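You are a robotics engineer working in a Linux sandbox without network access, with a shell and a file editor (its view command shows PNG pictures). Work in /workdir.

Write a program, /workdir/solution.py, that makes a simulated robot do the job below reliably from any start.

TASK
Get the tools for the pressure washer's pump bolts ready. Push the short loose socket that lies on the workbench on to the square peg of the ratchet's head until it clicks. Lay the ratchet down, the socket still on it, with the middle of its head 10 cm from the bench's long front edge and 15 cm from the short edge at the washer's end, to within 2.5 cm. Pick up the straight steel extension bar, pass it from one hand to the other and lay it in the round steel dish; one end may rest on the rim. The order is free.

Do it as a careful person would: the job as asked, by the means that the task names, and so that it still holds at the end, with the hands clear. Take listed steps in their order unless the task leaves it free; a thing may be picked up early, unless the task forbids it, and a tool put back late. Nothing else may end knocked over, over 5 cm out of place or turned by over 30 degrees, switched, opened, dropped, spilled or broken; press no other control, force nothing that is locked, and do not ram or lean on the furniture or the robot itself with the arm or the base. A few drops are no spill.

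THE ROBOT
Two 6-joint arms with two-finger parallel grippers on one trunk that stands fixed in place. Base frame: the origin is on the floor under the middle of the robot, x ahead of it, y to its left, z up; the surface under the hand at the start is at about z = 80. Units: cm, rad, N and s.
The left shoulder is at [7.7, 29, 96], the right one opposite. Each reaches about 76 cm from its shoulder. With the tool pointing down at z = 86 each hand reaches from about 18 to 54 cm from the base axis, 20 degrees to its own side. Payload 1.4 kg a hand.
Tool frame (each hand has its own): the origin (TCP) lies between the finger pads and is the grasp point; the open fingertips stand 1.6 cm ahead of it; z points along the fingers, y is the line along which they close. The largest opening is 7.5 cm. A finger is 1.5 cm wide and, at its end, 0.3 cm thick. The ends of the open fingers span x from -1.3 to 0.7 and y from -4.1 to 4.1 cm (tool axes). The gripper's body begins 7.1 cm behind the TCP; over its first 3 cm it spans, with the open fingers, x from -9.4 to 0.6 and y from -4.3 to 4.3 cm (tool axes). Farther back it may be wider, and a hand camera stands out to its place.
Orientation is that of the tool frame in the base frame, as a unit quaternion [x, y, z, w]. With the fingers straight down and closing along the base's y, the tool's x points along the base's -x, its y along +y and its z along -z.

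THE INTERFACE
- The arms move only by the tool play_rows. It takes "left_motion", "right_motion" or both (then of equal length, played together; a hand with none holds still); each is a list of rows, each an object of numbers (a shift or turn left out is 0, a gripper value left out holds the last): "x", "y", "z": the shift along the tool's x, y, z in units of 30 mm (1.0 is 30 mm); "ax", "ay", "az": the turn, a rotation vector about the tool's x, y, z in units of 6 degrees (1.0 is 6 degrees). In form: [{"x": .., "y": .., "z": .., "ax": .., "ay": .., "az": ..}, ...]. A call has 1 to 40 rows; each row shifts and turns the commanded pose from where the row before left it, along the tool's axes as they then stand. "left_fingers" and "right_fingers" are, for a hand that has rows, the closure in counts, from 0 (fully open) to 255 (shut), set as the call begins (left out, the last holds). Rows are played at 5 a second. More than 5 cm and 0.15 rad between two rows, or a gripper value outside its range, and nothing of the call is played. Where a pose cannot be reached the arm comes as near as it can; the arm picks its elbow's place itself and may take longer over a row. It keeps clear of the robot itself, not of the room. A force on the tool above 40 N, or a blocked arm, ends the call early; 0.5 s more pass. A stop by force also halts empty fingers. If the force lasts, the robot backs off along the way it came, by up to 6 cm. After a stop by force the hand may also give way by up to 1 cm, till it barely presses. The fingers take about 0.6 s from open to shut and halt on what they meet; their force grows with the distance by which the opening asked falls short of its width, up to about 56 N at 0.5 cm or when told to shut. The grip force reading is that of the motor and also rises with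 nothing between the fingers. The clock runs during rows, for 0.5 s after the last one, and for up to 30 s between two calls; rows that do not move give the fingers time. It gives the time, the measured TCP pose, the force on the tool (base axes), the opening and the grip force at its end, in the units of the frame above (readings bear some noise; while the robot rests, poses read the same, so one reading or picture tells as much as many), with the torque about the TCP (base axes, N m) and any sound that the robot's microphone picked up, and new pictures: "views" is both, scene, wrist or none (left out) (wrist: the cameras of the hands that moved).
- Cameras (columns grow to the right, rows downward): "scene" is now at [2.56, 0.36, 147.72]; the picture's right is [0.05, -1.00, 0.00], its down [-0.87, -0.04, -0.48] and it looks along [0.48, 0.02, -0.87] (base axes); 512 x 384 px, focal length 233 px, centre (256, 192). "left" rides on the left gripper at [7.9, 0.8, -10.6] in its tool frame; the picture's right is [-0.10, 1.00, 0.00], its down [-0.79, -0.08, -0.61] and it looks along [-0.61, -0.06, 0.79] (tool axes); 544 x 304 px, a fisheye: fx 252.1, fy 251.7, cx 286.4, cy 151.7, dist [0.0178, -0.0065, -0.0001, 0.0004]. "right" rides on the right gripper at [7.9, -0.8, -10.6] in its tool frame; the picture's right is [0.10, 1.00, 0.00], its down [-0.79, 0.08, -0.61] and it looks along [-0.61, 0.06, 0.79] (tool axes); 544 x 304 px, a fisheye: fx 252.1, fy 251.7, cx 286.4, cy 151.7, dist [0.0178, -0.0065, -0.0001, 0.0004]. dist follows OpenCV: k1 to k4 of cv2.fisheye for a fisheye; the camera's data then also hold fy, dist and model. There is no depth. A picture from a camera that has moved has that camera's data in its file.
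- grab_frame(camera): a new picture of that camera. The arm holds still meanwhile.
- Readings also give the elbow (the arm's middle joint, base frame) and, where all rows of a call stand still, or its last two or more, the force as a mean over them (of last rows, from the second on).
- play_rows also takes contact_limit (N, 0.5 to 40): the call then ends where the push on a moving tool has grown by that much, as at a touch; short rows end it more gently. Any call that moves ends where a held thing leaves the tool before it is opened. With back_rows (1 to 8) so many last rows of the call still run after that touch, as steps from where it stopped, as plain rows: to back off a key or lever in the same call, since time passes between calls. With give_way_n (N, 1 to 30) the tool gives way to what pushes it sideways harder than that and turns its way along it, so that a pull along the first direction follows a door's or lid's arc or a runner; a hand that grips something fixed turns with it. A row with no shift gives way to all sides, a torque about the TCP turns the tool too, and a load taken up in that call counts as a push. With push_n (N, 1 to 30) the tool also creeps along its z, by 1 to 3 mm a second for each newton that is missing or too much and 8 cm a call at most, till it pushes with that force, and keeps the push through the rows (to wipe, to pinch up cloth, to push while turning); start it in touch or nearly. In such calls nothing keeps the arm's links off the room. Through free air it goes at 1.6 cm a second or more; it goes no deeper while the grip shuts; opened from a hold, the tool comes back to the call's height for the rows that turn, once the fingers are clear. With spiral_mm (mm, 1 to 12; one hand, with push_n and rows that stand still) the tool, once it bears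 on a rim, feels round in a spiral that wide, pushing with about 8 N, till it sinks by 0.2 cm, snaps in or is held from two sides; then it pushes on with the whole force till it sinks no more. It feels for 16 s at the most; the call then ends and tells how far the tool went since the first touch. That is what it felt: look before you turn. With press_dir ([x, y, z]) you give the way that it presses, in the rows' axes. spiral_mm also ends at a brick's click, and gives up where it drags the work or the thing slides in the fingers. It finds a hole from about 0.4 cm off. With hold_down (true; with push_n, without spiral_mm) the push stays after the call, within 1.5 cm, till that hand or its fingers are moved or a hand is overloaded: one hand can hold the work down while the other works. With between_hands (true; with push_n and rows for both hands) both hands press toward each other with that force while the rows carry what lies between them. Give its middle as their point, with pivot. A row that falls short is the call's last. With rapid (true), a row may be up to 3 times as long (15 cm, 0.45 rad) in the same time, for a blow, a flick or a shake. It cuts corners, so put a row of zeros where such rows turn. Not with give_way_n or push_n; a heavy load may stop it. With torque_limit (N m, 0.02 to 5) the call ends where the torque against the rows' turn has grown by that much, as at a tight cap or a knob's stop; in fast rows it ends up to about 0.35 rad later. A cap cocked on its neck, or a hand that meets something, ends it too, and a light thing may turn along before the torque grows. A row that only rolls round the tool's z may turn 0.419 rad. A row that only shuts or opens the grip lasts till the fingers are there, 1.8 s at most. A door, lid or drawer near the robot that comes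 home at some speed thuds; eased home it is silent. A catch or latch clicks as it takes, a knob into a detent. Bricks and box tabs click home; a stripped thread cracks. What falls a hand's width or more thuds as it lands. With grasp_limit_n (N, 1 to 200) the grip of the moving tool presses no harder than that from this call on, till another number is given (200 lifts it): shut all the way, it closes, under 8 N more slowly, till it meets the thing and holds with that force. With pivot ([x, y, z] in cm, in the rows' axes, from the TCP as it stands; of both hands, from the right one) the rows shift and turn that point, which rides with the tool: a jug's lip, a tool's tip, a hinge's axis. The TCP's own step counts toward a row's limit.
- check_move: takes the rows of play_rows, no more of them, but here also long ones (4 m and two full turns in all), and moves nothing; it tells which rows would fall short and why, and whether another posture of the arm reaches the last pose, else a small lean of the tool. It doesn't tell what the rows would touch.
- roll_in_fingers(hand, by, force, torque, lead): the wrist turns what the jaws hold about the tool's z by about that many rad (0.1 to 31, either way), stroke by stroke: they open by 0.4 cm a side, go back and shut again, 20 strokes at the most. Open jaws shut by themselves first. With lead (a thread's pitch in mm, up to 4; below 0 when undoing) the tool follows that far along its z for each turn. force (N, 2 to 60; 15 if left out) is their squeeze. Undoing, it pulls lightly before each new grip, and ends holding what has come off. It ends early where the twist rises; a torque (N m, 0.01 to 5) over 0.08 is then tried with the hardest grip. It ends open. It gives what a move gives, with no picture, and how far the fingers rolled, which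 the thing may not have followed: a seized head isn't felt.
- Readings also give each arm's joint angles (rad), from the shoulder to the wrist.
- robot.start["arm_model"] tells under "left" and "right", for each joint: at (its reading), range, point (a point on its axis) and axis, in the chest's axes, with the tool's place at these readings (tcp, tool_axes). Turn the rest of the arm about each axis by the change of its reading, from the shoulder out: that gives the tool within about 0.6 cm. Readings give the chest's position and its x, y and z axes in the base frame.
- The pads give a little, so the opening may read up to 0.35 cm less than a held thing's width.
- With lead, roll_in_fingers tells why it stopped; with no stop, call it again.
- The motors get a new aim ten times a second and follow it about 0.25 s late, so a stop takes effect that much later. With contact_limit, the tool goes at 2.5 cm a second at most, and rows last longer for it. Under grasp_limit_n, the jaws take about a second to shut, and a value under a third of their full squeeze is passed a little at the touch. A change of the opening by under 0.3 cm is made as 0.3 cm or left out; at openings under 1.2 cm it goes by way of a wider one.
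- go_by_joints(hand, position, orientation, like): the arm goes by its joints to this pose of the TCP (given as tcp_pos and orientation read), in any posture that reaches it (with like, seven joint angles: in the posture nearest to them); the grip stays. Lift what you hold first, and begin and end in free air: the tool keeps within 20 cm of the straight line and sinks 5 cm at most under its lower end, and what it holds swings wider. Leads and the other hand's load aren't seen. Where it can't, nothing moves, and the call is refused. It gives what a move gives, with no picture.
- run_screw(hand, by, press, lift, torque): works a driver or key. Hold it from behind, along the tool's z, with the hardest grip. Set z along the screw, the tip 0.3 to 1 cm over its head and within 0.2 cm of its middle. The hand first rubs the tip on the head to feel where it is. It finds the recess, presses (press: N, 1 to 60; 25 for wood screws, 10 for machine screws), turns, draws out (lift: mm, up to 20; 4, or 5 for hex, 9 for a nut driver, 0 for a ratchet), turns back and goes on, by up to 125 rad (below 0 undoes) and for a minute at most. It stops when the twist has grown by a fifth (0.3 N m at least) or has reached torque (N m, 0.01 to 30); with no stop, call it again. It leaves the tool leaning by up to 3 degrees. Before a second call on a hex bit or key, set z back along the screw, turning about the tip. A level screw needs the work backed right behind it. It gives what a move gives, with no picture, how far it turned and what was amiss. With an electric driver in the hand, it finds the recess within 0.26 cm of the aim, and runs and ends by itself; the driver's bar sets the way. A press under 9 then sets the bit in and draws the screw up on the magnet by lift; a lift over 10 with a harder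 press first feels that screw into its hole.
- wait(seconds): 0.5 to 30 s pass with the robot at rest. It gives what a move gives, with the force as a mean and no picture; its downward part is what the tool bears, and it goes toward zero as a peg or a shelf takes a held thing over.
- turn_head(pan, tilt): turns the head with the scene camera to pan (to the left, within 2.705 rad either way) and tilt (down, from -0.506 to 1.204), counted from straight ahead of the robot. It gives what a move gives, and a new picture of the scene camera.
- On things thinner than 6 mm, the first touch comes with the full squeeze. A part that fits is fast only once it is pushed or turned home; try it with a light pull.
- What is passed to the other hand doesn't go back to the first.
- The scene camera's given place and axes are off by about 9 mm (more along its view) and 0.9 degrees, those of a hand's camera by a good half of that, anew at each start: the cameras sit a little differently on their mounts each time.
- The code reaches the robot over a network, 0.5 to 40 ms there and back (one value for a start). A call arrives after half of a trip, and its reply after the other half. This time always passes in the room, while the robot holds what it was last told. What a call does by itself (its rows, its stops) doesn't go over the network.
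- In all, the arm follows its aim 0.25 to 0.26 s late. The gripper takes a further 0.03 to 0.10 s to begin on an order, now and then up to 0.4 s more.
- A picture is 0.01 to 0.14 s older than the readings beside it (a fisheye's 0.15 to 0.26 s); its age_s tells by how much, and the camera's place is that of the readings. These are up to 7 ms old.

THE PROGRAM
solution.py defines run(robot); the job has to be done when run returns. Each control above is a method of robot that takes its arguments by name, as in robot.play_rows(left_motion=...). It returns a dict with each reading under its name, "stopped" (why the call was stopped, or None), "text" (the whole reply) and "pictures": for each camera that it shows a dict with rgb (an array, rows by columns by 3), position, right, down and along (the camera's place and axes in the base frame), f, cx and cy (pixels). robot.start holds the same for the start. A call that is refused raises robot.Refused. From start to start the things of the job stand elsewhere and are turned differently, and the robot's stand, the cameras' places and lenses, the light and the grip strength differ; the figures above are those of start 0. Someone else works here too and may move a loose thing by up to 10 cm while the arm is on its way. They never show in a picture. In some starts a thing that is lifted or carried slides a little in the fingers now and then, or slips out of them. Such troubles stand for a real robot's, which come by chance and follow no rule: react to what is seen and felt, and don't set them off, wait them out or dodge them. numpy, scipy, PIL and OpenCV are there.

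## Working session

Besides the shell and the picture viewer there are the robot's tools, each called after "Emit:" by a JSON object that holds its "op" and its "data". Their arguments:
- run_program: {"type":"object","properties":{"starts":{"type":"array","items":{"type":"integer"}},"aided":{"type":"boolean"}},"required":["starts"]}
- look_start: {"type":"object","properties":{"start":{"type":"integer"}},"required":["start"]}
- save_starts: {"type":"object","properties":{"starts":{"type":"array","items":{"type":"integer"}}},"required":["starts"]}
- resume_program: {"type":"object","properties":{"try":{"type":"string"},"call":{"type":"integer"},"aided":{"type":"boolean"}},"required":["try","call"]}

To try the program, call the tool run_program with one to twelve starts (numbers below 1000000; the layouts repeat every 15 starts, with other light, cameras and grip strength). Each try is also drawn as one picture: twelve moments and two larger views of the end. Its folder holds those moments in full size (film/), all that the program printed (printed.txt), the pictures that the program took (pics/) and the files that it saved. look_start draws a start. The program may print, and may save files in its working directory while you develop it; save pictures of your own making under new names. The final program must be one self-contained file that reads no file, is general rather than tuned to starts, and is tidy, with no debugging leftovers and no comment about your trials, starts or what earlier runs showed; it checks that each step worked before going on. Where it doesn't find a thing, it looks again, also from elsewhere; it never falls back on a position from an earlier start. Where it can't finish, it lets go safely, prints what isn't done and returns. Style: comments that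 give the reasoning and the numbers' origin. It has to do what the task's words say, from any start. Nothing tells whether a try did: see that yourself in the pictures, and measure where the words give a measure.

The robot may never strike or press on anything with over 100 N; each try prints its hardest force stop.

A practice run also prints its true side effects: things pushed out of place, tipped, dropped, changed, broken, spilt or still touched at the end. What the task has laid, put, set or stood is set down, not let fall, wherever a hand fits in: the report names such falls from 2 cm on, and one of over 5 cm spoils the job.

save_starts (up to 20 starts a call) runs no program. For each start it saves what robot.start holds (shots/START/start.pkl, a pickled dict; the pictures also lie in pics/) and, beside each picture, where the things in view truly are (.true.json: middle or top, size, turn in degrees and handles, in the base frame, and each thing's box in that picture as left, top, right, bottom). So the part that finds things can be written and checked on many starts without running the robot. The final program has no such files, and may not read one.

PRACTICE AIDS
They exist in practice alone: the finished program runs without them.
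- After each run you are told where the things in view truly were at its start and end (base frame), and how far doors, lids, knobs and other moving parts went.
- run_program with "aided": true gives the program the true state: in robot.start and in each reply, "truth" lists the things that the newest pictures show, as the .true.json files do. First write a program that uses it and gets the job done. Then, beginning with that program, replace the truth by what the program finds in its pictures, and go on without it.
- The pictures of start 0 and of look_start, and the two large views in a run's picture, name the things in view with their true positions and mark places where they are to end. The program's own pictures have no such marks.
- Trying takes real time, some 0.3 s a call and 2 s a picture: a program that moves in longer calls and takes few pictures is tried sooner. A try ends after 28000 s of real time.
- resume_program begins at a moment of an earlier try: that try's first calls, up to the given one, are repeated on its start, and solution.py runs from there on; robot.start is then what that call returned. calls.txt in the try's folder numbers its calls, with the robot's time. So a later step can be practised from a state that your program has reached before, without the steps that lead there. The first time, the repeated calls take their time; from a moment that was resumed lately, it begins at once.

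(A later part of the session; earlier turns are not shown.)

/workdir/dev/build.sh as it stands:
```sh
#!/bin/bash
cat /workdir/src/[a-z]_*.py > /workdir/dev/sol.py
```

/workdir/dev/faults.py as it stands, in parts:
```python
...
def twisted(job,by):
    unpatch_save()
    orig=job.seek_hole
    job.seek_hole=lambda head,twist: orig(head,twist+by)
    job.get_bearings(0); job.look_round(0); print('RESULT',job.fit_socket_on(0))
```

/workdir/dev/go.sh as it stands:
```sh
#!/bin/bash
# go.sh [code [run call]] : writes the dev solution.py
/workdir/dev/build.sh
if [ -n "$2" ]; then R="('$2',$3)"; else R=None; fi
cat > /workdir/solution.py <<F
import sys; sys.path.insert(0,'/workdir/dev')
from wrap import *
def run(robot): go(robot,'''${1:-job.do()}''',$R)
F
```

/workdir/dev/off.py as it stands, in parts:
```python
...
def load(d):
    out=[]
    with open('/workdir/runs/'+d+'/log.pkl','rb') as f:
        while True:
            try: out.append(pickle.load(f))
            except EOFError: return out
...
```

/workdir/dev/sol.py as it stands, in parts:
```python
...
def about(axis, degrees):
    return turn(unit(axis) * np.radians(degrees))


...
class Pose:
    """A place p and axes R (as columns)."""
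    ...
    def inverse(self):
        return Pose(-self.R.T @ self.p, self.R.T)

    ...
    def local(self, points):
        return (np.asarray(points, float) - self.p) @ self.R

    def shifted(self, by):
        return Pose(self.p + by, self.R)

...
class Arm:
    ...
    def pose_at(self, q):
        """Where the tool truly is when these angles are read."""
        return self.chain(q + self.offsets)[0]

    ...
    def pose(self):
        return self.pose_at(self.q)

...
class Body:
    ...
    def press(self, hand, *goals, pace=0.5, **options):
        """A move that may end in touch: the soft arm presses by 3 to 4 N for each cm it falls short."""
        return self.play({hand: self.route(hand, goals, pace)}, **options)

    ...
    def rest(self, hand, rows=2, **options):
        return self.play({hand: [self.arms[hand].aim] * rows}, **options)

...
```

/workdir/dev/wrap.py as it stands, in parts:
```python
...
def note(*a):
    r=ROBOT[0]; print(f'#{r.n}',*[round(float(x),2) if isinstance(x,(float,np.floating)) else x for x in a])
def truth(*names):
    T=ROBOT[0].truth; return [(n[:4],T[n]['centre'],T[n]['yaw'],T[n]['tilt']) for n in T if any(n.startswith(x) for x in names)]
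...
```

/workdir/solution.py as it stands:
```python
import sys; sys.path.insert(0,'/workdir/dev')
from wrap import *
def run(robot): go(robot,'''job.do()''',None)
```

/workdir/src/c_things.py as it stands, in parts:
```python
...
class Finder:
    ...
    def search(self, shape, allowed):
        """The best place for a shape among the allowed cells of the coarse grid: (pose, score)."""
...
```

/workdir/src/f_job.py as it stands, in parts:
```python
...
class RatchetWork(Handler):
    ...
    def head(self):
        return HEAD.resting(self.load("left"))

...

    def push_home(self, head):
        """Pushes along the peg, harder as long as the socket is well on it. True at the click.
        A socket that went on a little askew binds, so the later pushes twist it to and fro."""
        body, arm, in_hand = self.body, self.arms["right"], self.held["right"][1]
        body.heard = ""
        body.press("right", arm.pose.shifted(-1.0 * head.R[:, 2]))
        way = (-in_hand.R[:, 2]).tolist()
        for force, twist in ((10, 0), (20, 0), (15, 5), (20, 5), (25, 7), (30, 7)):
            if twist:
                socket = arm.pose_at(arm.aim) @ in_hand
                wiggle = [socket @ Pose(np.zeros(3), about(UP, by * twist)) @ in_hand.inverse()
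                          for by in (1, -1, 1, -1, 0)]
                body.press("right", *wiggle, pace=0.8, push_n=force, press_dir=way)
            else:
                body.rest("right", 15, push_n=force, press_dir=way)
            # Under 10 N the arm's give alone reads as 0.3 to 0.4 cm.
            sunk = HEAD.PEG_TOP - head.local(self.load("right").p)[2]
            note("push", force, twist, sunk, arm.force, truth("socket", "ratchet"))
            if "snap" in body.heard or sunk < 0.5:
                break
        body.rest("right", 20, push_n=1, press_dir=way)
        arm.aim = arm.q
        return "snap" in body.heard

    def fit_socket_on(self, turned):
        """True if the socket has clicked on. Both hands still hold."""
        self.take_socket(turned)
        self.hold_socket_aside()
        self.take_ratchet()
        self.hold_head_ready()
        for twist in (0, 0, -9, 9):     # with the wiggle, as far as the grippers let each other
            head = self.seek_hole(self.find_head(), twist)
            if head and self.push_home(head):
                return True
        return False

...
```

```bash
cd /workdir; cat dev/off.py dev/mont.py; ls runs/039_start7355/pics | head -60; cat src/d_motion.py
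```

```text
import sys; sys.path.insert(0,'/workdir/dev')
import pickle, json, numpy as np
from PIL import Image
import sol
from sol import *
np.set_printoptions(precision=2,suppress=True,linewidth=200)
def load(d):
    out=[]
    with open('/workdir/runs/'+d+'/log.pkl','rb') as f:
        while True:
            try: out.append(pickle.load(f))
            except EOFError: return out
def _old_resurvey(d,ncal=12,upto=10**6):
    """rebuilds the survey from a log"""
    L=load(d); arms={h:Arm(h,L[0][2]) for h in HANDS}; s=None; views=[]; T={}
    for t in L[0][2].get('truth',[]): T[t['name']]=t
    for n,k,r in L[1:upto]:
        if 'left_tcp_pos' in r:
            for a in arms.values(): a.take(r)
        for c,p in r.get('pictures',{}).items():
            if c=='scene':
                if s is None:
                    s=Survey(arms,View(p))
                    for t in r.get('truth',[]): T[t['name']]=t
            elif len(views)<ncal:
                views.append(View(p,arms[c]))
                if len(views)==ncal: s.calibrate(views)
            else: s.add(View(p,arms[c]))
    return s,T
def tile(ims,n,out='/tmp/m0.png'):
    ims=[np.dstack([i]*3) if i.ndim==2 else i for i in ims]
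    h=max(i.shape[0] for i in ims);w=max(i.shape[1] for i in ims)
    W=np.zeros((h*(-(-len(ims)//n)),w*n,3),np.uint8)
    for k,i in enumerate(ims): W[h*(k//n):h*(k//n)+i.shape[0],w*(k%n):w*(k%n)+i.shape[1]]=i
    Image.fromarray(W).save(out)
def u8(a): return np.clip(a*255,0,255).astype(np.uint8)
def plot(x,y,c=None,size=300,title='',equal=False,lines=False):
    x=np.array(x,float);y=np.array(y,float); im=np.full((size,size,3),255,np.uint8)
    mx=np.abs(x).max()*1.1+1e-9; my=np.abs(y).max()*1.1+1e-9
    if equal: mx=my=max(mx,my)
    cv2.line(im,(0,size//2),(size,size//2),(200,200,200)); cv2.line(im,(size//2,0),(size//2,size),(200,200,200))
    P=[(int(size/2*(1+a/mx)),int(size/2*(1-b/my))) for a,b in zip(x,y)]
    for i,p in enumerate(P):
        col={1:(255,0,0),-1:(0,0,255),0:(0,160,0)}[int(c[i])] if c is not None else (0,0,0)
        cv2.circle(im,p,3,col,-1)
        if lines and i: cv2.line(im,P[i-1],p,(150,150,150))
    cv2.putText(im,f'{title} x{mx:.2f} y{my:.2f}',(3,14),0,0.45,(0,0,0)); cv2.rectangle(im,(0,0),(size-1,size-1),(0,0,0)); return im
import glob, wrap
def ck(run,name,k=0):
    fs=sorted(glob.glob(f'/workdir/runs/{run}/ck_*_{name}.pkl'),key=lambda f:int(f.split('ck_')[1].split('_')[0])); n=int(fs[k].split('ck_')[1].split('_')[0])
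    import gzip; wrap._prep()
    with gzip.open(fs[k],'rb') as f: job,n,T=pickle.load(f)
    return job,n,T
def views_after(job,L,n,hand,add=True,upto=10**6):
    out=[]
    for i,(nm,k,r) in enumerate(L[1:],1):
        if i<=n or i>upto or 'left_tcp_pos' not in r: continue
        for a in job.arms.values(): a.take(r)
        job.body.reply=r
        if hand in r.get('pictures',{}):
            v=job.body.pictured(hand)
            if add: job.body.survey.add(v)
            out.append((i,v,{t['name']:t for t in r.get('truth',[])}))
    return out
import sys
from PIL import Image, ImageDraw
def mont(files,out,cols=3,scale=1.0,rot=True,crop=None):
    ims=[]
    for f in files:
        im=Image.open(f).convert('RGB')
        if rot and 'scene' not in f and ('left' in f or 'right' in f): im=im.rotate(180)
        if crop: im=im.crop(crop)
        im=im.resize((int(im.width*scale),int(im.height*scale)),Image.LANCZOS)
        ImageDraw.Draw(im).text((3,3),f.split('/')[-1],fill=(255,255,0))
        ims.append(im)
    w=max(i.width for i in ims);h=max(i.height for i in ims)
    W=Image.new('RGB',(w*cols,h*((len(ims)+cols-1)//cols)))
    for i,im in enumerate(ims): W.paste(im,(w*(i%cols),h*(i//cols)))
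    W.save(out)
if __name__=='__main__':
    mont(sys.argv[4:],sys.argv[1],int(sys.argv[2]),float(sys.argv[3]))
000_left.json
000_left.png
000_right.json
000_right.png
000_scene.json
000_scene.png
002_scene.json
002_scene.png
003_left.json
003_left.png
004_left.json
004_left.png
006_left.json
006_left.png
007_left.json
007_left.png
009_left.json
009_left.png
010_left.json
010_left.png
013_right.json
013_right.png
015_right.json
015_right.png
016_right.json
016_right.png
018_right.json
018_right.png
019_right.json
019_right.png
021_right.json
021_right.png
024_scene.json
024_scene.png
025_right.json
025_right.png
028_right.json
028_right.png
038_right.json
038_right.png
043_left.json
043_left.png
047_left.json
047_left.png
065_right.json
065_right.png
067_right.json
067_right.png
072_right.json
072_right.png
073_right.json
073_right.png
083_right.json
083_right.png
084_right.json
084_right.png
114_scene.json
114_scene.png
115_left.json
115_left.png


# ---------------------------------------------------------------- moving

def lean(hand, yaw=0.0, pitch=0.0, roll=0.0):
    """Tool axes: turned inward by yaw, then leant so that the fingers point ahead by pitch
    and toward the other arm by roll (degrees)."""
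    side = SIDE[hand]
    return (about([1, 0, 0], -side * roll) @ about([0, 1, 0], -pitch)
            @ about(UP, -side * yaw) @ FINGERS_DOWN)


def slanted(way, slant, tilt=0.0):
    """Tool axes with the fingers closing across the level direction `way`: they point along it
    by `slant` from straight down (the camera trails), and are tilted about it (degrees)."""
    z = np.sin(np.radians(slant)) * way - np.cos(np.radians(slant)) * UP
    return about(way, tilt) @ axes_from(z, np.cross(UP, way))


class Body:
    """The robot's controls, in true poses."""

    def __init__(self, robot):
        self.robot = robot
        self.arms = {hand: Arm(hand, robot.start) for hand in HANDS}
        self.reply = robot.start
        self.survey = None
        self.held = {}      # hand -> (shape, its pose in the tool frame)
        self.heard = ""

    def take(self, reply):
        self.reply = reply
        self.heard += reply.get("heard", "")
        for arm in self.arms.values():
            arm.take(reply)
        return reply

    def check_holds(self):
        """The thinnest part that is ever held, the bar's square, keeps the jaws 0.6 cm apart."""
        lost = [(hand, self.held.pop(hand)[0]) for hand in list(self.held) if self.arms[hand].gap < 0.45]
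        for hand, shape in lost:
            raise Setback(f"the {shape.name} has slipped from the {hand} hand")

    def route(self, hand, goals, pace):
        """Joint angles along straight lines through the goals, `pace` cm (or a twentieth of
        that in rad) apart, slowing at the end so that the soft arm does not overshoot."""
        arm = self.arms[hand]
        q, angles = arm.aim, []
        start = arm.pose_at(q)
        for goal in goals:
            step = start.step_to(goal)
            span = max(np.linalg.norm(step[:3]), 20 * np.linalg.norm(step[3:]))
            shares = np.linspace(0, 1, int(span / pace) + 2)[1:]
            if goal is goals[-1] and span > pace / 2:
                shares = np.r_[shares[:-1], 1 - shares[0] * np.array([0.45, 0.12, 0])]
            for share in shares:
                pose = start.nudged(share * step)
                found = arm.solve(pose, q)
                if found is None and share == 1:
                    raise Setback(f"the {hand} hand cannot reach {pose.p.round(1)}")
                if found is not None:
                    q = found
                    angles.append(q)
            start = goal
        return angles

    def rows(self, hand, angles):
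        """Rows, in their units of 3 cm and 6 degrees, from the command through these angles."""
        arm = self.arms[hand]
        poses = [arm.chain(q)[0] for q in [arm.aim, *angles]]
        steps = [before.inverse() @ after for before, after in zip(poses, poses[1:])]
        return [dict(zip(("x", "y", "z", "ax", "ay", "az"),
                         np.r_[step.p / 3, np.degrees(turn_vector(step.R)) / 6].tolist()))
                for step in steps]

    def permitted(self, hand, *goals):
        """Whether the robot, which keeps clear of its own body, would follow through these goals."""
        arm = self.arms[hand]
        angles = [arm.solve(goal, arm.aim) for goal in goals]
        if any(q is None for q in angles):
            return False
        reply = self.robot.check_move(**{hand + "_motion": self.rows(hand, angles)})
        return "fall short" not in reply["text"]

    def play(self, routes, **options):
        """Plays the routes of one or both hands. True if nothing stopped them."""
        length = max(len(angles) for angles in routes.values())
        for first in range(0, length, 40):
            parts = {hand: [angles[min(k, len(angles) - 1)] for k in range(first, min(first + 40, length))]
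                     for hand, angles in routes.items()}
            rows = {hand + "_motion": self.rows(hand, part) for hand, part in parts.items()}
            reply = self.take(self.robot.play_rows(**rows, **options))
            # After a stop, or a pose out of reach, the rows count from where the tool is.
            short = [hand for hand in routes
                     if reply["stopped"] or f"{hand} hand out of reach" in reply["text"]]
            for hand, part in parts.items():
                self.arms[hand].aim = self.arms[hand].q if hand in short else part[-1]
            self.check_holds()
            if short:
                return False
        return True

    def press(self, hand, *goals, pace=0.5, **options):
        """A move that may end in touch: the soft arm presses by 3 to 4 N for each cm it falls short."""
        return self.play({hand: self.route(hand, goals, pace)}, **options)

    def move(self, hand, *goals, pace=2.5, **options):
        """A move through free air."""
        self.press(hand, *goals, pace=pace, **options)
        self.arms[hand].absorb_lag()
        if np.linalg.norm(self.arms[hand].pose.p - goals[-1].p) > 3.5:
            raise Setback(f"the {hand} hand was held up on its way")

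    def rest(self, hand, rows=2, **options):
        return self.play({hand: [self.arms[hand].aim] * rows}, **options)

    def settle(self, hand, goal, tolerance=0.15, tries=4):
        """Friction leaves the tool millimetres off its command, so the miss is added to it."""
        arm = self.arms[hand]
        for _ in range(tries):
            miss = arm.pose.step_to(goal)
            if np.linalg.norm(miss[:3]) < tolerance and np.linalg.norm(miss[3:]) < 0.015:
                break
            self.press(hand, arm.pose_at(arm.aim).nudged(0.8 * miss), pace=2.0)
        return np.linalg.norm(arm.pose.p - goal.p)

    def fingers(self, hand, gap, rows=4, **options):
        counts = int(round(255 * (1 - gap / FULL_GAP)))
        self.rest(hand, rows, **{hand + "_fingers": counts}, **options)

    def pictured(self, hand):
        """The picture that came with the last reply."""
        view = View(self.reply["pictures"][hand], self.arms[hand])
        if self.survey.clear:
            view.clear = self.survey.clear[view.arm][int(view.gap < FULL_GAP - 0.2)]
        return view

    def photograph(self, hand, *goals, pace=2.5, touching=False):
        """Moves, and takes a picture after a rest, as it may be 0.26 s old."""
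        arm = self.arms[hand]
        angles = self.route(hand, goals, pace) or [arm.aim]
        if not self.play({hand: angles + angles[-1:] * 2}, views="wrist"):
            self.rest(hand, views="wrist")
        if goals and not touching:
            arm.absorb_lag()
        return self.pictured(hand)

    def look(self, hand, *goals, pace=2.5):
        view = self.photograph(hand, *goals, pace=pace)
        self.survey.add(view)
        return view

    def overview(self):
        """A new picture from the head, which stays as it was calibrated."""
        view = View(self.robot.grab_frame(camera="scene")["pictures"]["scene"])
        view.pose = self.survey.scene.pose
        return view

    def parking(self, hand):
        """Out to the side, where the arm hides nothing from the head's camera."""
        return Pose([24, 40 * SIDE[hand], 100], FINGERS_DOWN)

    # TCP behind the bench's front edge, to the arm's own side, above the bench; yaw, pitch, roll.
    # They vary every joint, look at the bench's near half and keep 15 cm short of the washer.
    CALIBRATION = [(2, 14, 17, 0, -8, 0), (8, 6, 12, -25, 12, 15), (6, 0, 18, 30, 10, 20),
                   (10, 8, 11, 85, 25, 0), (2, -6, 12, 60, -5, 25), (0, 18, 10, 70, 0, -8)]

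    def within_reach(self, hand, pose):
        """The pose, drawn toward the shoulder as far as that eases a strained arm."""
        arm = self.arms[hand]
        inward = unit((arm.points[0] - pose.p) * [1, 1, 0])
        return max((pose.shifted(by * inward) for by in np.arange(0, 19, 1.5)),
                   key=lambda nearer: min(arm.ease(nearer), 0.15))

    def tour(self, hand, stations, shift, take_picture):
        """Pictures from stations like those above, shifted to give another angle each time."""
        front, views = self.survey.bench.place(0, 27)[0], []
        for depth, out, height, *angles in stations:
            pose = Pose([front + depth, SIDE[hand] * out, BENCH_Z + height], lean(hand, *angles))
            pose = self.within_reach(hand, pose.shifted(shift))
            if self.arms[hand].ease(pose) > 0.05:
                views.append(take_picture(hand, pose, pace=3.0))
        self.move(hand, self.parking(hand), pace=3.0)
        return views

    def calibrate(self, shift):
        for arm in self.arms.values():
            arm.offsets, arm.mount = np.zeros(6), np.zeros(6)
        self.play({hand: self.route(hand, [self.parking(hand)], 3.0) for hand in HANDS})
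        reply = self.take(self.robot.turn_head(pan=shift[1] / 30, tilt=1.0))
        self.survey = Survey(self.arms, View(reply["pictures"]["scene"]))
        tours = [self.tour(hand, self.CALIBRATION, shift, self.photograph) for hand in HANDS]
        self.survey.calibrate(tours[0] + tours[1])
        note("calibrated", [[v.tied for v in views] for views in tours], self.survey.bench.clarity)
        # Three well tied pictures fix an arm's offsets; a true edge is a step of 0.15 or more.
        if min(sum(view.tied > 40 for view in views) for views in tours) < 3:
            raise Setback("the hands' pictures do not match the head's")
        if self.survey.bench.clarity < 0.08:
            raise Setback("the bench's corner is not to be seen")
```

```bash
cd /workdir/runs/039_start7355; python ../../dev/mont.py /tmp/m0.png 2 1.3 pics/065_right.png pics/067_right.png pics/072_right.png pics/073_right.png pics/083_right.png pics/084_right.png; sed -n 60,90p calls.txt | cut -c1-200
```

```text
60 163.9 s play_rows
61 165.1 s play_rows
62 165.8 s play_rows
63 168.4 s play_rows
64 172.2 s play_rows
65 177.0 s check_move
66 178.9 s play_rows
67 179.6 s play_rows
68 180.4 s play_rows
69 181.7 s play_rows
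70 185.5 s play_rows
71 187.1 s play_rows
72 187.8 s play_rows
73 189.6 s play_rows
74 191.0 s play_rows
75 192.7 s play_rows
76 195.1 s play_rows
77 196.3 s play_rows
78 199.7 s play_rows
79 199.8 s check_move
80 201.9 s play_rows
81 202.7 s play_rows
82 204.8 s play_rows
83 205.6 s play_rows
84 207.4 s play_rows
85 208.7 s play_rows
86 210.5 s play_rows
87 212.7 s play_rows
88 213.9 s play_rows
89 217.9 s play_rows
90 219.3 s grab_frame
```

View /tmp/m0.png

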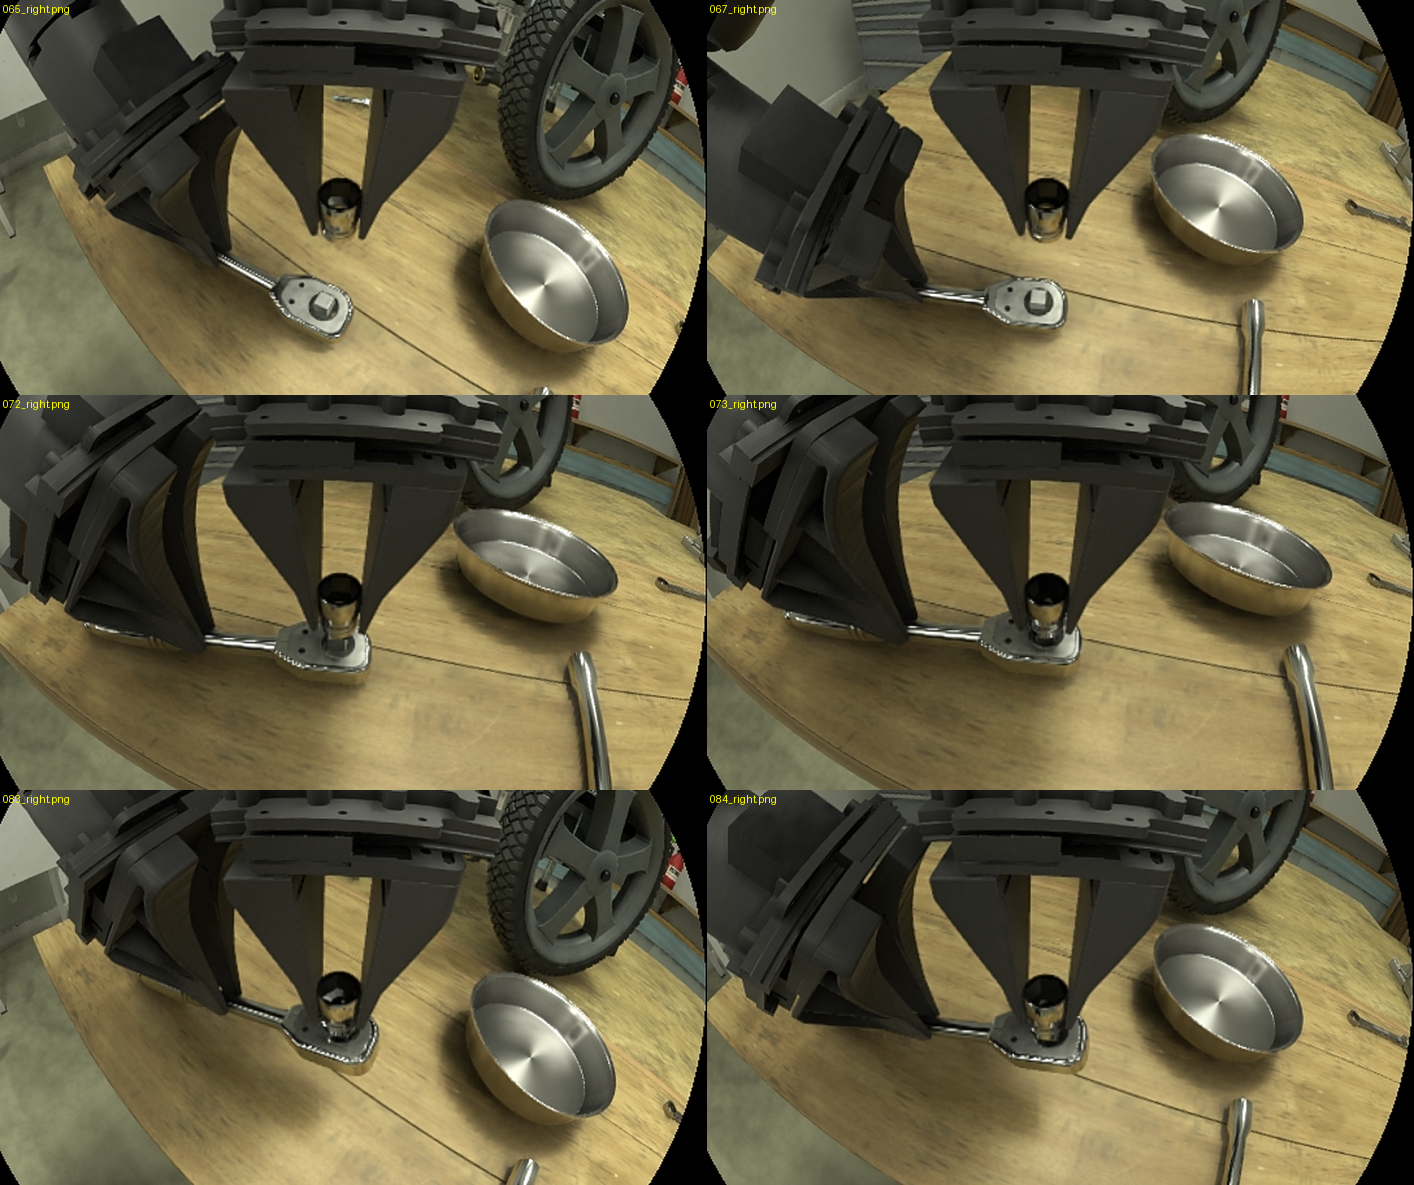

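```bash
cd /workdir; cat > /tmp/pushstat.py <<'E'
import glob,re
for f in sorted(glob.glob('runs/03[2-9]*/dev.txt')):
    L=open(f).read().split('\n'); last=None; out=[]
    for i,l in enumerate(L):
        m=re.search(r'slide \[(.*?)\] foot \[(.*?)\]',l)
        if m: last=(m.group(1).split(),m.group(2).split())
        m=re.search(r' push 10 (0 )?([-\d.]+) ',l)
        if m:
            seq=[]
            for k in L[i+1:i+12]:
                mm=re.search(r' push (\d+) (\d )?([-\d.]+) ',k)
                if mm and mm.group(1)!='10': seq.append(mm.group(1)+':'+mm.group(3))
                elif 'snap' in k: seq.append('SNAP')
                elif '>>>' in k: break
            c=[float(x) for x in last[0]]; ft=[float(x) for x in last[1]]
            leash=((c[0]-ft[0])**2+(c[1]-ft[1])**2)**.5
            print(f.split('/')[1][:14].ljust(15),'foot',ft,'leash %.2f'%leash,'sunk',m.group(2),seq)
E
python /tmp/pushstat.py | sort -k9 -n | awk '{print}' | head -130; sed -n '/class Head/,$p' src/c_things.py | head -120
```

```text
039_start7355   foot [-0.09, 0.23, 1.09] leash 1.30 sunk 0.03 []
039_start7355   foot [0.04, -0.13, 1.08] leash 1.31 sunk 0.06 []
037_start407    foot [0.06, 0.02, 1.19] leash 1.39 sunk 0.07 []
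039_start7355   foot [0.12, 0.09, 1.03] leash 1.33 sunk 0.1 []
037_start407    foot [0.06, 0.09, 1.13] leash 1.46 sunk 0.11 []
037_start407    foot [0.04, 0.07, 1.13] leash 1.43 sunk 0.13 []
039_start7355   foot [0.03, -0.05, 1.0] leash 1.44 sunk 0.13 []
038_start420    foot [-0.02, 0.08, 0.97] leash 1.32 sunk 0.16 []
038_start426    foot [0.03, 0.09, 1.03] leash 1.41 sunk 0.16 []
037_start407    foot [0.16, 0.27, 1.08] leash 1.33 sunk 0.23 []
038_start422    foot [-0.0, 0.15, 0.97] leash 1.44 sunk 0.34 []
032_start200    foot [-0.02, -0.02, 0.89] leash 0.63 sunk 0.39 []
037_start407    foot [0.2, 0.07, 0.87] leash 0.67 sunk 0.48 []
039_start7355   foot [0.03, 0.03, 0.83] leash 0.36 sunk 0.48 []
037_start400    foot [-0.19, -0.25, 0.59] leash 0.34 sunk 0.49 []
034_start309    foot [0.06, 0.0, 0.91] leash 1.11 sunk 0.57 ['SNAP', '20:1.27']
034_start311    foot [0.03, 0.0, 0.89] leash 0.26 sunk 0.57 ['SNAP', '20:1.29']
039_start9123   foot [-0.02, 0.02, 0.83] leash 0.57 sunk 0.58 ['SNAP', '20:1.28']
034_start305    foot [0.02, 0.0, 0.85] leash 1.07 sunk 0.62 ['SNAP', '20:1.26']
035_start305    foot [0.01, 0.06, 0.85] leash 1.05 sunk 0.63 ['SNAP', '20:1.3']
037_start400    foot [-0.0, 0.08, 0.87] leash 0.48 sunk 0.63 ['SNAP', '20:1.32']
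037_start410    foot [0.01, 0.02, 0.81] leash 1.05 sunk 0.63 ['SNAP', '20:1.26']
032_start203    foot [-0.0, 0.1, 0.89] leash 0.51 sunk 0.64 ['SNAP', '20:1.4']
035_start306    foot [0.02, 0.03, 0.79] leash 0.66 sunk 0.64 ['SNAP', '20:1.39']
032_start205    foot [0.03, 0.01, 0.85] leash 1.75 sunk 0.65 ['SNAP', '20:1.48']
033_start200    foot [0.01, 0.03, 0.86] leash 0.43 sunk 0.65 ['SNAP', '20:1.27']
035_start300    foot [0.01, 0.05, 0.83] leash 0.65 sunk 0.65 ['SNAP', '20:1.29']
035_start312    foot [-0.01, 0.04, 0.74] leash 0.52 sunk 0.65 ['SNAP', '20:1.35']
039_start1013   foot [0.0, 0.03, 0.82] leash 1.13 sunk 0.65 ['20:0.94', 'SNAP', '15:1.37']
039_start4520   foot [-0.01, 0.07, 0.72] leash 0.24 sunk 0.65 ['SNAP', '20:1.33']
039_start5777   foot [-0.03, -0.03, 0.87] leash 0.29 sunk 0.65 ['SNAP', '20:1.39']
032_start200    foot [-0.01, 0.05, 0.83] leash 0.65 sunk 0.66 ['20:0.89', 'SNAP', '25:1.46']
032_start201    foot [0.03, 0.07, 0.81] leash 0.45 sunk 0.66 ['SNAP', '20:1.31']
032_start204    foot [-0.01, 0.1, 0.83] leash 0.99 sunk 0.66 ['SNAP', '20:1.31']
034_start306    foot [0.04, 0.0, 0.81] leash 0.68 sunk 0.66 ['SNAP', '20:1.32']
035_start310    foot [0.03, 0.05, 0.87] leash 1.33 sunk 0.66 ['SNAP', '20:1.35']
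037_start402    foot [0.02, -0.02, 0.85] leash 0.44 sunk 0.66 ['SNAP', '20:1.31']
038_start426    foot [0.01, 0.01, 0.87] leash 0.66 sunk 0.66 ['SNAP', '20:1.27']
038_start427    foot [0.01, 0.04, 0.74] leash 0.47 sunk 0.66 ['SNAP', '20:1.37']
039_start3456   foot [0.01, 0.07, 0.82] leash 0.46 sunk 0.66 ['SNAP', '20:1.3']
032_start210    foot [-0.04, 0.07, 0.72] leash 0.17 sunk 0.67 ['SNAP', '20:1.34']
033_start103    foot [-0.0, -0.02, 0.82] leash 0.72 sunk 0.67 ['SNAP', '20:1.5']
034_start313    foot [0.02, -0.02, 0.9] leash 0.64 sunk 0.67 ['SNAP', '20:1.37']
037_start401    foot [0.03, -0.05, 0.82] leash 0.38 sunk 0.67 ['SNAP', '20:1.31']
037_start403    foot [0.01, 0.02, 0.88] leash 0.77 sunk 0.67 ['SNAP', '20:1.32']
037_start407    foot [0.02, -0.05, 0.9] leash 0.68 sunk 0.67 ['20:0.98', '25:1.32', '30:2.45']
038_start425    foot [0.01, -0.02, 0.89] leash 0.90 sunk 0.67 ['SNAP', '20:1.34']
039_start8888   foot [0.0, 0.03, 0.89] leash 0.68 sunk 0.67 ['SNAP', '20:1.35']
034_start303    foot [0.02, 0.06, 0.74] leash 1.12 sunk 0.68 ['SNAP', '20:1.43']
038_start420    foot [-0.0, 0.05, 0.87] leash 1.17 sunk 0.68 ['SNAP', '20:1.34']
039_start7355   foot [-0.0, 0.01, 0.83] leash 0.92 sunk 0.68 ['SNAP', '20:1.32']
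034_start304    foot [0.03, 0.04, 0.91] leash 0.60 sunk 0.69 ['SNAP', '20:1.36']
039_start2291   foot [0.01, 0.04, 0.78] leash 0.94 sunk 0.69 ['SNAP', '20:1.38']
037_start404    foot [0.01, 0.01, 0.84] leash 0.60 sunk 0.7 ['SNAP', '20:1.35']
037_start409    foot [0.03, 0.04, 0.77] leash 0.37 sunk 0.7 ['SNAP', '20:1.44']
038_start424    foot [0.01, 0.14, 0.77] leash 0.28 sunk 0.7 ['20:0.97', 'SNAP', '15:1.39']
034_start308    foot [0.0, 0.07, 0.79] leash 1.04 sunk 0.71 ['SNAP', '20:1.38']
035_start314    foot [0.05, 0.03, 0.79] leash 0.49 sunk 0.71 ['SNAP', '20:1.39']
037_start405    foot [-0.01, 0.03, 0.8] leash 0.53 sunk 0.71 ['SNAP', '20:1.33']
039_start10240  foot [0.01, 0.07, 0.82] leash 1.08 sunk 0.71 ['SNAP', '20:1.4']
039_start11999  foot [0.01, 0.01, 0.83] leash 0.46 sunk 0.71 ['SNAP', '20:1.4']
039_start6104   foot [0.03, 0.04, 0.9] leash 0.82 sunk 0.71 ['SNAP', '20:1.44']
032_start207    foot [0.03, 0.05, 0.7] leash 0.69 sunk 0.72 ['SNAP', '20:1.3']
034_start307    foot [0.0, 0.09, 0.8] leash 1.47 sunk 0.72 ['SNAP', '20:1.46']
037_start411    foot [0.03, 0.01, 0.86] leash 0.38 sunk 0.72 ['SNAP', '20:1.33']
032_start206    foot [0.03, 0.04, 0.79] leash 0.78 sunk 0.74 ['SNAP', '20:1.38']
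037_start408    foot [-0.03, 0.08, 0.85] leash 0.47 sunk 0.74 ['SNAP', '20:1.44']
038_start422    foot [-0.01, 0.07, 0.83] leash 0.72 sunk 0.74 ['SNAP', '20:1.51']
038_start423    foot [-0.02, 0.07, 0.79] leash 1.05 sunk 0.74 ['SNAP', '20:1.33']
034_start300    foot [0.03, 0.05, 0.85] leash 0.56 sunk 0.75 ['SNAP', '20:1.3']
034_start301    foot [0.02, 0.05, 0.83] leash 0.42 sunk 0.76 ['SNAP', '20:1.58']
034_start302    foot [-0.02, 0.01, 0.84] leash 0.36 sunk 0.76 ['SNAP', '20:1.43']
039_start407    foot [-0.01, -0.0, 0.79] leash 0.81 sunk 0.76 ['SNAP', '20:1.43']
032_start202    foot [0.0, 0.04, 0.79] leash 0.93 sunk 0.77 ['SNAP', '20:1.56']
032_start209    foot [-0.01, 0.01, 0.67] leash 0.65 sunk 0.78 ['SNAP', '20:1.39']
032_start212    foot [-0.0, 0.03, 0.88] leash 1.05 sunk 0.79 ['SNAP', '20:1.58']
037_start406    foot [0.05, 0.0, 0.82] leash 0.61 sunk 0.79 ['SNAP', '20:1.53']
038_start421    foot [0.06, 0.07, 0.83] leash 0.33 sunk 0.79 ['SNAP', '20:1.51']
032_start211    foot [0.0, 0.06, 0.84] leash 0.70 sunk 0.84 ['SNAP', '20:1.59']
class Head:
    """The ratchet's head in its own axes: from the peg's foot, x away from the handle and z up
    the peg. Its chrome shows any shade, but the two screws are always dark and its edges stay."""

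    PEG_HALF, PEG_TOP = 0.45, 1.08
    RING = 0.87
    SCREWS = np.array([[-1.77, 0.605, 0], [-1.77, -0.605, 0]])
    OUTLINE = [(-2.85, 0.72), (-1.75, 1.46), (0.86, 1.46), (1.68, 0.8)]
    OUTLINE_Z = -0.15
    MIDDLE = np.array([-0.7, 0, -0.7])
    HEIGHT = 2.15           # of the peg's foot above the bench
    ROLL = 23.0             # it rests on its reversing lever and one edge of its back

    def __init__(self):
        half, top = self.PEG_HALF, self.PEG_TOP
        corners = [(half, half), (-half, half), (-half, -half), (half, -half)]
        lines = [((*a, top), (*b, top), 8) for a, b in zip(corners, corners[1:] + corners[:1])]
        lines += [((*a, 0.25), (*a, top), 6) for a in corners]
        ring = [(*(self.RING * level(a))[:2], 0.07) for a in range(0, 361, 15)]
        lines += [(a, b, 1) for a, b in zip(ring, ring[1:])]
        rim = [(x, y, self.OUTLINE_Z) for x, y in self.OUTLINE]
        rim += [(x, -y, z) for x, y, z in rim[::-1]]
        lines += [(a, b, 4) for a, b in zip(rim, rim[1:])]
        self.edges = np.concatenate([np.linspace(a, b, 2 * n + 1)[1::2] for a, b, n in lines])
        self.ways = np.concatenate([np.tile(unit(np.subtract(b, a)), (n, 1)) for a, b, n in lines])
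        circle = np.array([level(a) for a in range(0, 360, 45)])
        self.dots = self.SCREWS[:, None] + 0.07 * circle
        self.halos = self.SCREWS[:, None] + 0.33 * circle

    def resting(self, ratchet, roll=ROLL):
        """Where the head is if the ratchet lies on the bench at this pose."""
        return ratchet @ Pose([NECK_TO_PEG, -0.5 * np.sin(np.radians(roll)), self.HEIGHT],
                              about([1, 0, 0], roll))

    def carrier(self, head):
        """The ratchet's frame that goes with this head."""
        return head @ self.resting(Pose(np.zeros(3))).inverse()

    def score(self, pose, views, sigma):
        total = 0.0
        for view in views:
            grey = view.soft(sigma)
            pixels = view.project(pose.at(np.r_[self.edges, self.edges + 0.1 * self.ways]))
            here, way = pixels[:len(self.edges)], unit(pixels[len(self.edges):] - pixels[:len(self.edges)])
            across = (0.7 + 0.5 * sigma) * way[:, ::-1] * [1, -1]
            sides = sample(grey, np.array([here + across, here - across]))
            edges = np.tanh(np.abs(sides[0] - sides[1]) / 0.35) * sample(view.clear, here)
            pixels = view.project(pose.at(np.array([self.halos, self.dots])))
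            halos, dots = sample(grey, pixels)
            darkness = np.sort(halos, 1)[:, :5].mean(1) - dots.mean(1)
            screws = np.tanh(darkness / 0.6) * sample(view.clear, pixels[1, :, 0])
            total += edges.mean() + screws.mean()
        return total / len(views)

    def fit(self, pose, views, free, within=0.6):
        """The pose near this one that suits the views; `free` are first steps for shifts along
        the ratchet's x, level y and the vertical (cm) and for roll and yaw (degrees)."""
        along = pose.R[:, 0]
        across = unit(np.cross(UP, along))

        def moved(x):
            return Pose(pose.p + x[0] * along + x[1] * across + x[2] * UP,
                        about(UP, x[4]) @ about(along, x[3]) @ pose.R)

        offsets = np.arange(-within, within + 0.01, 0.1)
        start = max((np.array([a, b, 0, 0, 0]) for a in offsets for b in offsets),
                    key=lambda x: self.score(moved(x), views, 1.2))
        start += climb(lambda x: self.score(moved(start + x), views, 1.2), free, 2)[0]
        x, score = climb(lambda x: self.score(moved(start + x), views, 0.7), np.array(free) / 2, 4)
        return moved(start + x), score

    def follow(self, pose, view):
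        """Shifts the head in its own plane till the screw nearer the camera meets the darkest
        dot about it. That one stays in sight when the socket and the fingers hide the rest."""
        k = np.argmin(np.linalg.norm(pose.at(self.SCREWS) - view.pose.p, axis=1))

        def darkness(shifts, sigma):
            points = np.array([self.halos[k], self.dots[k]]) + shifts[..., None, None, :]
            greys = sample(view.soft(sigma), view.project(pose.at(points)))
            return np.sort(greys[..., 0, :], -1)[..., :6].mean(-1) - greys[..., 1, :].mean(-1)

        shifts = np.stack(np.meshgrid(*[np.arange(-0.5, 0.51, 0.02)] * 2, [0.0]), -1).reshape(-1, 3)
        values = darkness(shifts, 0.7)
        return pose @ Pose(shifts[values.argmax()]), values.max()


HEAD = Head()
```

```bash
cd /workdir; for f in runs/03[4-9]*/dev.txt; do grep -m1 "grasped" $f | cut -d' ' -f3- | cut -c1-30; done | sed 's/[][]/ /g' | awk '{print $4}' | sort -n | tr '\n' ' '; cat > /tmp/s.py <<'E'
import sys; sys.path.insert(0,'/workdir/dev')
from off import *
L=load('039_start7355')
for i in range(20,29):
    n,k,r=L[i]
    if 'right_tcp_pos' in r:
        rows=k.get('right_motion',[])
        print(i,n,len(rows),np.sum([[x['x'],x['y'],x['z']] for x in rows],0)*3,r['right_tcp_pos'],r['right_contact_force'],r['right_joint angles'])
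E
python /tmp/s.py
```

```text
-0.46 -0.29 -0.25 -0.23 -0.22 -0.21 -0.18 -0.18 -0.17 -0.17 -0.15 -0.15 -0.12 -0.12 -0.11 -0.11 -0.1 -0.09 -0.09 -0.08 -0.08 -0.07 -0.06 -0.05 -0.05 -0.05 -0.04 -0.02 -0.01 -0.01 -0.01 -0.01 -0. -0. -0. -0. -0. 0.03 0.04 0.05 0.05 0.05 0.06 0.09 0.09 0.1 0.1 0.11 0.14 0.15 20 play_rows 10 [-0.16  0.21  3.57] [40.34, -5.12, 86.23] [-1.0, -0.4, 1.9] [0.583, 0.834, 0.0, 1.117, 1.208, 1.595, 0.548]
21 play_rows 2 [0. 0. 0.] [40.35, -5.09, 86.12] [-0.3, -0.1, 1.4] [0.583, 0.834, 0.0, 1.121, 1.203, 1.595, 0.55]
22 play_rows 5 [-0.02  0.08  2.51] [40.41, -5.12, 83.81] [0.0, 1.7, 1.6] [0.581, 0.852, 0.0, 1.182, 1.121, 1.595, 0.55]
23 play_rows 3 [ 0.14 -0.05  1.  ] [40.25, -5.18, 82.72] [-0.2, -0.2, 1.7] [0.581, 0.874, 0.0, 1.187, 1.11, 1.593, 0.553]
24 play_rows 1 [ 0.03 -0.04  0.17] [40.05, -5.22, 82.36] [0.3, -0.6, -0.9] [0.583, 0.883, 0.0, 1.187, 1.11, 1.595, 0.553]
25 play_rows 1 [-0.07 -0.03 -0.13] [40.14, -5.3, 82.36] [-3.2, -2.5, 0.6] [0.581, 0.883, 0.0, 1.187, 1.11, 1.593, 0.553]
26 play_rows 1 [-0.05  0.   -0.12] [40.07, -5.31, 82.06] [-3.0, -2.9, -0.7] [0.581, 0.883, 0.0, 1.201, 1.096, 1.592, 0.553]
27 play_rows 6 [0. 0. 0.] [40.1, -5.35, 82.05] [2.1, 1.0, -0.1] [0.579, 0.881, 0.0, 1.203, 1.094, 1.59, 0.553]
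28 play_rows 3 [0. 0. 0.] [40.1, -5.35, 82.05] [1.7, 2.1, -0.5] [0.579, 0.881, 0.0, 1.203, 1.094, 1.59, 0.552]
```

```bash
cd /workdir; cat > /tmp/ed.py <<'E'
p='src/f_job.py'; s=open(p).read()
a=s.index('    def push_home(self, head):'); b=s.index('    def fit_socket_on(self, turned):')
new='''    def twisted(self, tool, by):
        """The right tool's pose after turning the socket about its own axis (degrees)."""
        in_hand = self.held["right"][1]
        return tool @ in_hand @ Pose(np.zeros(3), about(UP, by)) @ in_hand.inverse()

    def push(self, head, force, twist=0, rows=15):
        """Pushes along the socket, twisting it to and fro by so many degrees. Gives its depth on the peg."""
        body, arm = self.body, self.arms["right"]
        pressing = dict(push_n=force, press_dir=(-self.held["right"][1].R[:, 2]).tolist())
        if twist:
            wiggle = [self.twisted(arm.pose_at(arm.aim), by * twist) for by in (1, -1, 1, -1, 0)]
            body.press("right", *wiggle, pace=0.8, **pressing)
        else:
            body.rest("right", rows, **pressing)
        sunk = HEAD.PEG_TOP - head.local(self.load("right").p)[2]
        note("push", force, twist, sunk, arm.force, truth("socket", "ratchet"))
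        return sunk

    def push_home(self, head):
        """True at the click; else the socket is drawn off again. It is pushed hard only once it is
        well on the peg. One that stands a little askew binds, and twisting frees it."""
        body, arm, up = self.body, self.arms["right"], head.R[:, 2]
        body.heard = ""
        body.press("right", arm.pose.shifted(-1.0 * up))
        # Under 10 N the arm's give alone reads as up to 0.35 cm, and the peg's ball stops it at 0.7.
        sunk = self.push(head, 10)
        if 0.3 < sunk < 0.55:
            sunk = self.push(head, 12, 5)
        for force, twist in ((20, 0), (15, 5), (20, 5), (25, 7), (30, 7)):
            if sunk > 0.55 and "snap" not in body.heard:
                self.push(head, force, twist)
        self.push(head, 1, rows=20)     # eases off, so that nothing springs when the hand moves on
        arm.aim = arm.q
        if "snap" in body.heard:
            return True
        body.press("right", *[self.twisted(arm.pose.shifted(rise * up), by)
                              for rise, by in ((0.6, 4), (1.2, -4), (1.8, 4), (2.4, 0))], pace=1.0)
        return False

'''
s=s[:a]+new+s[b:]
open(p,'w').write(s)
E
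python /tmp/ed.py; dev/go.sh "
h=job.seek_hole(job.find_head(),0)
ok=job.push_home(h)
note('ok',ok)
job.body.photograph('right')
" 039_start7355 47
```

```text
(no output)
```

Emit:
{"op": "resume_program", "data": {"try": "039_start7355", "call": 47}}

```text
start 7355: the program ran to its end; ended at 166 s after 14 calls; force stops 0; side effects: ratchet is still touched; socket is still touched; picture: runs/040_start7355/film.png
truly, at the start (base frame, cm): ratchet middle [46.3, 4.4, 81.6], turned -90.0 degrees; workbench top [73.2, -52.4, 80.0], turned -90.0 degrees; extension bar middle [36.8, -23.8, 80.7], turned -91.0 degrees; steel parts dish middle [54.0, -22.0, 82.1], turned -90.0 degrees; socket middle [40.0, -5.0, 81.3], turned -90.0 degrees; pump bolt middle [69.5, 8.8, 80.6], turned -138.0 degrees
truly, at the end (base frame, cm): ratchet middle [38.9, -1.0, 81.6], turned -78.0 degrees; workbench top [73.2, -52.4, 80.0], turned -90.0 degrees; extension bar middle [36.8, -23.8, 80.7], turned -91.0 degrees; steel parts dish middle [54.0, -22.0, 82.1], turned -90.0 degrees; socket middle [40.1, -9.0, 83.4], turned -78.0 degrees; pump bolt middle [69.5, 8.8, 80.6], turned -138.0 degrees; right washer wheel middle [73.5, -21.4, 95.3], turned to 0.0 degrees (shut 0.0, open 360.0)
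truly, parts that move: right washer wheel turns from 0 (shut) to 360 (open) degrees: 0 at the start, 0 to 0 on the way, 0 at the end; old pump inlet nut turns from 0 (shut) to 360 (open) degrees: -0 at the start, -0 to -0 on the way, -0 at the end; right engine lug slides from 0 (shut) to 0 (open) mm: 0 at the start, 0 to 0 on the way, 0 at the end
```

```bash
cd /workdir; cat runs/040_start7355/dev.txt
```

```text
#47 >>> find_head t 130.6
#50 head [40.48 -8.22 82.66] 15.07 [(array([40.53, -7.84, 82.15]), np.float32(1.55), np.float64(17.1)), (array([40.54, -7.83, 82.15]), np.float32(1.55), np.float64(18.0))] -76.14 []
#54 socket in hand [-0.11  0.    1.81] [-0.11  0.    1.81] 0.93
#55 landed -0.06 [40.52 -7.8  82.15] lag [ 0.01 -0.49 -0.54]
#55 slide [ 0.01 -0.45 -0.26] foot [0.1  0.06 1.08] dark 0.94 to (0, 0.04) F [1.3 0.7 8.2] []
#56 slide [-0.29 -0.51 -0.06] foot [0.03 0.05 0.8 ] dark 0.91 to (0, 0.04) F [-0.1 -0.5  2.5] []
#58 push 10 0 0.58 [-6.3 -3.4 10.2] []
   [#59 play_rows] heard: snap
#59 push 20 0 1.33 [-9.6 -4.3 19.9] []
#60 push 1 0 1.15 [2.2 1.1 6. ] []
#60 ok True
calls 61 real time 98 cpu 5
```

```bash
cd /workdir; dev/go.sh "
import wrap
R=job.body.robot; R.past=wrap.load_log('039_start7355'); R.upto=57; R.strict=False
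h=job.seek_hole(job.find_head(),0)
ok=job.push_home(h)
note('ok',ok)
job.body.photograph('right')
" 039_start7355 47
```

```text
(no output)
```

Emit:
{"op": "resume_program", "data": {"try": "039_start7355", "call": 57}}

```text
start 7355: the program ran to its end; ended at 172 s after 3 calls; force stops 0; side effects: ratchet is still touched; socket is still touched; picture: runs/041_start7355/film.png
truly, at the start (base frame, cm): ratchet middle [46.3, 4.4, 81.6], turned -90.0 degrees; workbench top [73.2, -52.4, 80.0], turned -90.0 degrees; extension bar middle [36.8, -23.8, 80.7], turned -91.0 degrees; steel parts dish middle [54.0, -22.0, 82.1], turned -90.0 degrees; socket middle [40.0, -5.0, 81.3], turned -90.0 degrees; pump bolt middle [69.5, 8.8, 80.6], turned -138.0 degrees
truly, at the end (base frame, cm): ratchet middle [38.9, -1.0, 81.6], turned -78.0 degrees; workbench top [73.2, -52.4, 80.0], turned -90.0 degrees; extension bar middle [36.8, -23.8, 80.7], turned -91.0 degrees; steel parts dish middle [54.0, -22.0, 82.1], turned -90.0 degrees; socket middle [40.1, -9.0, 83.4], turned -79.0 degrees; right washer wheel middle [73.5, -21.4, 95.3], turned to 0.0 degrees (shut 0.0, open 360.0)
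truly, parts that move: right washer wheel turns from 0 (shut) to 360 (open) degrees: 0 at the start, 0 to 0 on the way, 0 at the end
```

```bash
cd /workdir; cat runs/041_start7355/dev.txt
```

```text
#47 >>> find_head t 130.6
#50 head [40.48 -8.22 82.66] 15.07 [(array([40.55, -7.82, 82.15]), np.float32(1.62), np.float64(17.1)), (array([40.55, -7.82, 82.15]), np.float32(1.62), np.float64(16.9))] -76.12 []
#54 socket in hand [-0.11  0.    1.81] [-0.12  0.    1.81] 0.93
#55 landed -0.15 [40.49 -7.75 82.14] lag [ 0.12 -0.36 -0.46]
#55 slide [ 0.12 -0.32 -0.18] foot [0.03 0.03 0.83] dark 0.91 to (0, 0.04) F [-3.2 -1.4  5.6] []
#57 push 10 0 0.48 [-7.2 -3.7 10.7] []
   [#58 play_rows] heard: snap
#58 push 12 5 1.21 [-4.  -2.1 12. ] []
#59 push 1 0 1.13 [1.4 0.9 5.2] []
#59 ok True
calls 60 real time 45 cpu 6
```

```bash
cd /workdir; dev/go.sh "
import wrap
R=job.body.robot; R.past=wrap.load_log('039_start7355'); R.upto=57; R.strict=False
h=job.seek_hole(job.find_head(),0)
f=job.push
job.push=(lambda f: lambda *a,**k: 0*f(*a,**k))(f)
ok=job.push_home(h)
note('ok',ok,job.arms['right'].force)
job.body.photograph('right')
job.push=f
h=job.seek_hole(job.find_head(),0)
note(job.push_home(h))
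" 039_start7355 47
```

```text
(no output)
```

Emit:
{"op": "resume_program", "data": {"try": "039_start7355", "call": 57}}

```text
start 7355: the program ran to its end; ended at 206 s after 18 calls; force stops 0; side effects: ratchet is still touched; socket is still touched; picture: runs/042_start7355/film.png
truly, at the start (base frame, cm): ratchet middle [46.3, 4.4, 81.6], turned -90.0 degrees; workbench top [73.2, -52.4, 80.0], turned -90.0 degrees; extension bar middle [36.8, -23.8, 80.7], turned -91.0 degrees; steel parts dish middle [54.0, -22.0, 82.1], turned -90.0 degrees; socket middle [40.0, -5.0, 81.3], turned -90.0 degrees; pump bolt middle [69.5, 8.8, 80.6], turned -138.0 degrees
truly, at the end (base frame, cm): ratchet middle [38.9, -1.0, 81.6], turned -79.0 degrees; workbench top [73.2, -52.4, 80.0], turned -90.0 degrees; extension bar middle [36.8, -23.8, 80.7], turned -91.0 degrees; steel parts dish middle [54.0, -22.0, 82.1], turned -90.0 degrees; socket middle [40.1, -9.0, 83.4], turned -79.0 degrees; right washer wheel middle [73.5, -21.4, 95.3], turned to 0.0 degrees (shut 0.0, open 360.0)
truly, parts that move: right washer wheel turns from 0 (shut) to 360 (open) degrees: 0 at the start, 0 to 0 on the way, 0 at the end
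```

```bash
cd /workdir; cat runs/042_start7355/dev.txt; ls runs/042_start7355/pics
```

```text
#47 >>> find_head t 130.6
#50 head [40.48 -8.22 82.66] 15.07 [(array([40.55, -7.82, 82.15]), np.float32(1.62), np.float64(17.1)), (array([40.55, -7.82, 82.15]), np.float32(1.62), np.float64(16.9))] -76.12 []
#54 socket in hand [-0.11  0.    1.81] [-0.12  0.    1.81] 0.93
#55 landed -0.15 [40.49 -7.75 82.14] lag [ 0.12 -0.36 -0.46]
#55 slide [ 0.12 -0.32 -0.18] foot [0.03 0.03 0.83] dark 0.91 to (0, 0.04) F [-3.2 -1.4  5.6] []
#57 push 10 0 0.48 [-7.2 -3.7 10.7] []
#58 push 1 0 0.15 [0.7 0.3 5.1] []
#59 ok False [ 1.2  0.8 -2.3]
#60 >>> find_head t 169.5
#64 head [40.62 -7.89 82.25] 17.68 [(array([40.59, -7.9 , 82.15]), np.float32(1.6), np.float64(15.8)), (array([40.61, -7.89, 82.15]), np.float32(1.58), np.float64(10.5))] -76.37 []
#68 socket in hand [-0.12  0.    1.81] [-0.14  0.    1.81] 0.88
#69 landed -0.15 [40.51 -7.8  82.13] lag [ 0.01 -0.32 -0.38]
#69 slide [ 0.01 -0.28 -0.1 ] foot [0.07 0.06 1.02] dark 0.92 to (0, 0.04) F [ 0.1 -0.7  5.6] []
#70 slide [-0.18 -0.33  0.1 ] foot [0.03 0.05 0.91] dark 0.94 to (0, 0.04) F [-1.8 -0.5  2.9] []
#71 slide [-0.23 -0.52  0.12] foot [0.05 0.03 0.83] dark 0.97 to (0, -0.06) F [3.2 1.8 3.3] []
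#73 push 10 0 0.61 [-6.5 -3.3 11. ] []
   [#74 play_rows] heard: snap
#74 push 20 0 1.23 [-9.3 -5.1 19.6] []
#75 push 1 0 1.13 [2.  1.9 4.9] []
#75 True
calls 75 real time 129 cpu 10
084_right.json
084_right.png
087_right.json
087_right.png
089_right.json
089_right.png
093_right.json
093_right.png
095_right.json
095_right.png
096_right.json
096_right.png
097_right.json
097_right.png
```

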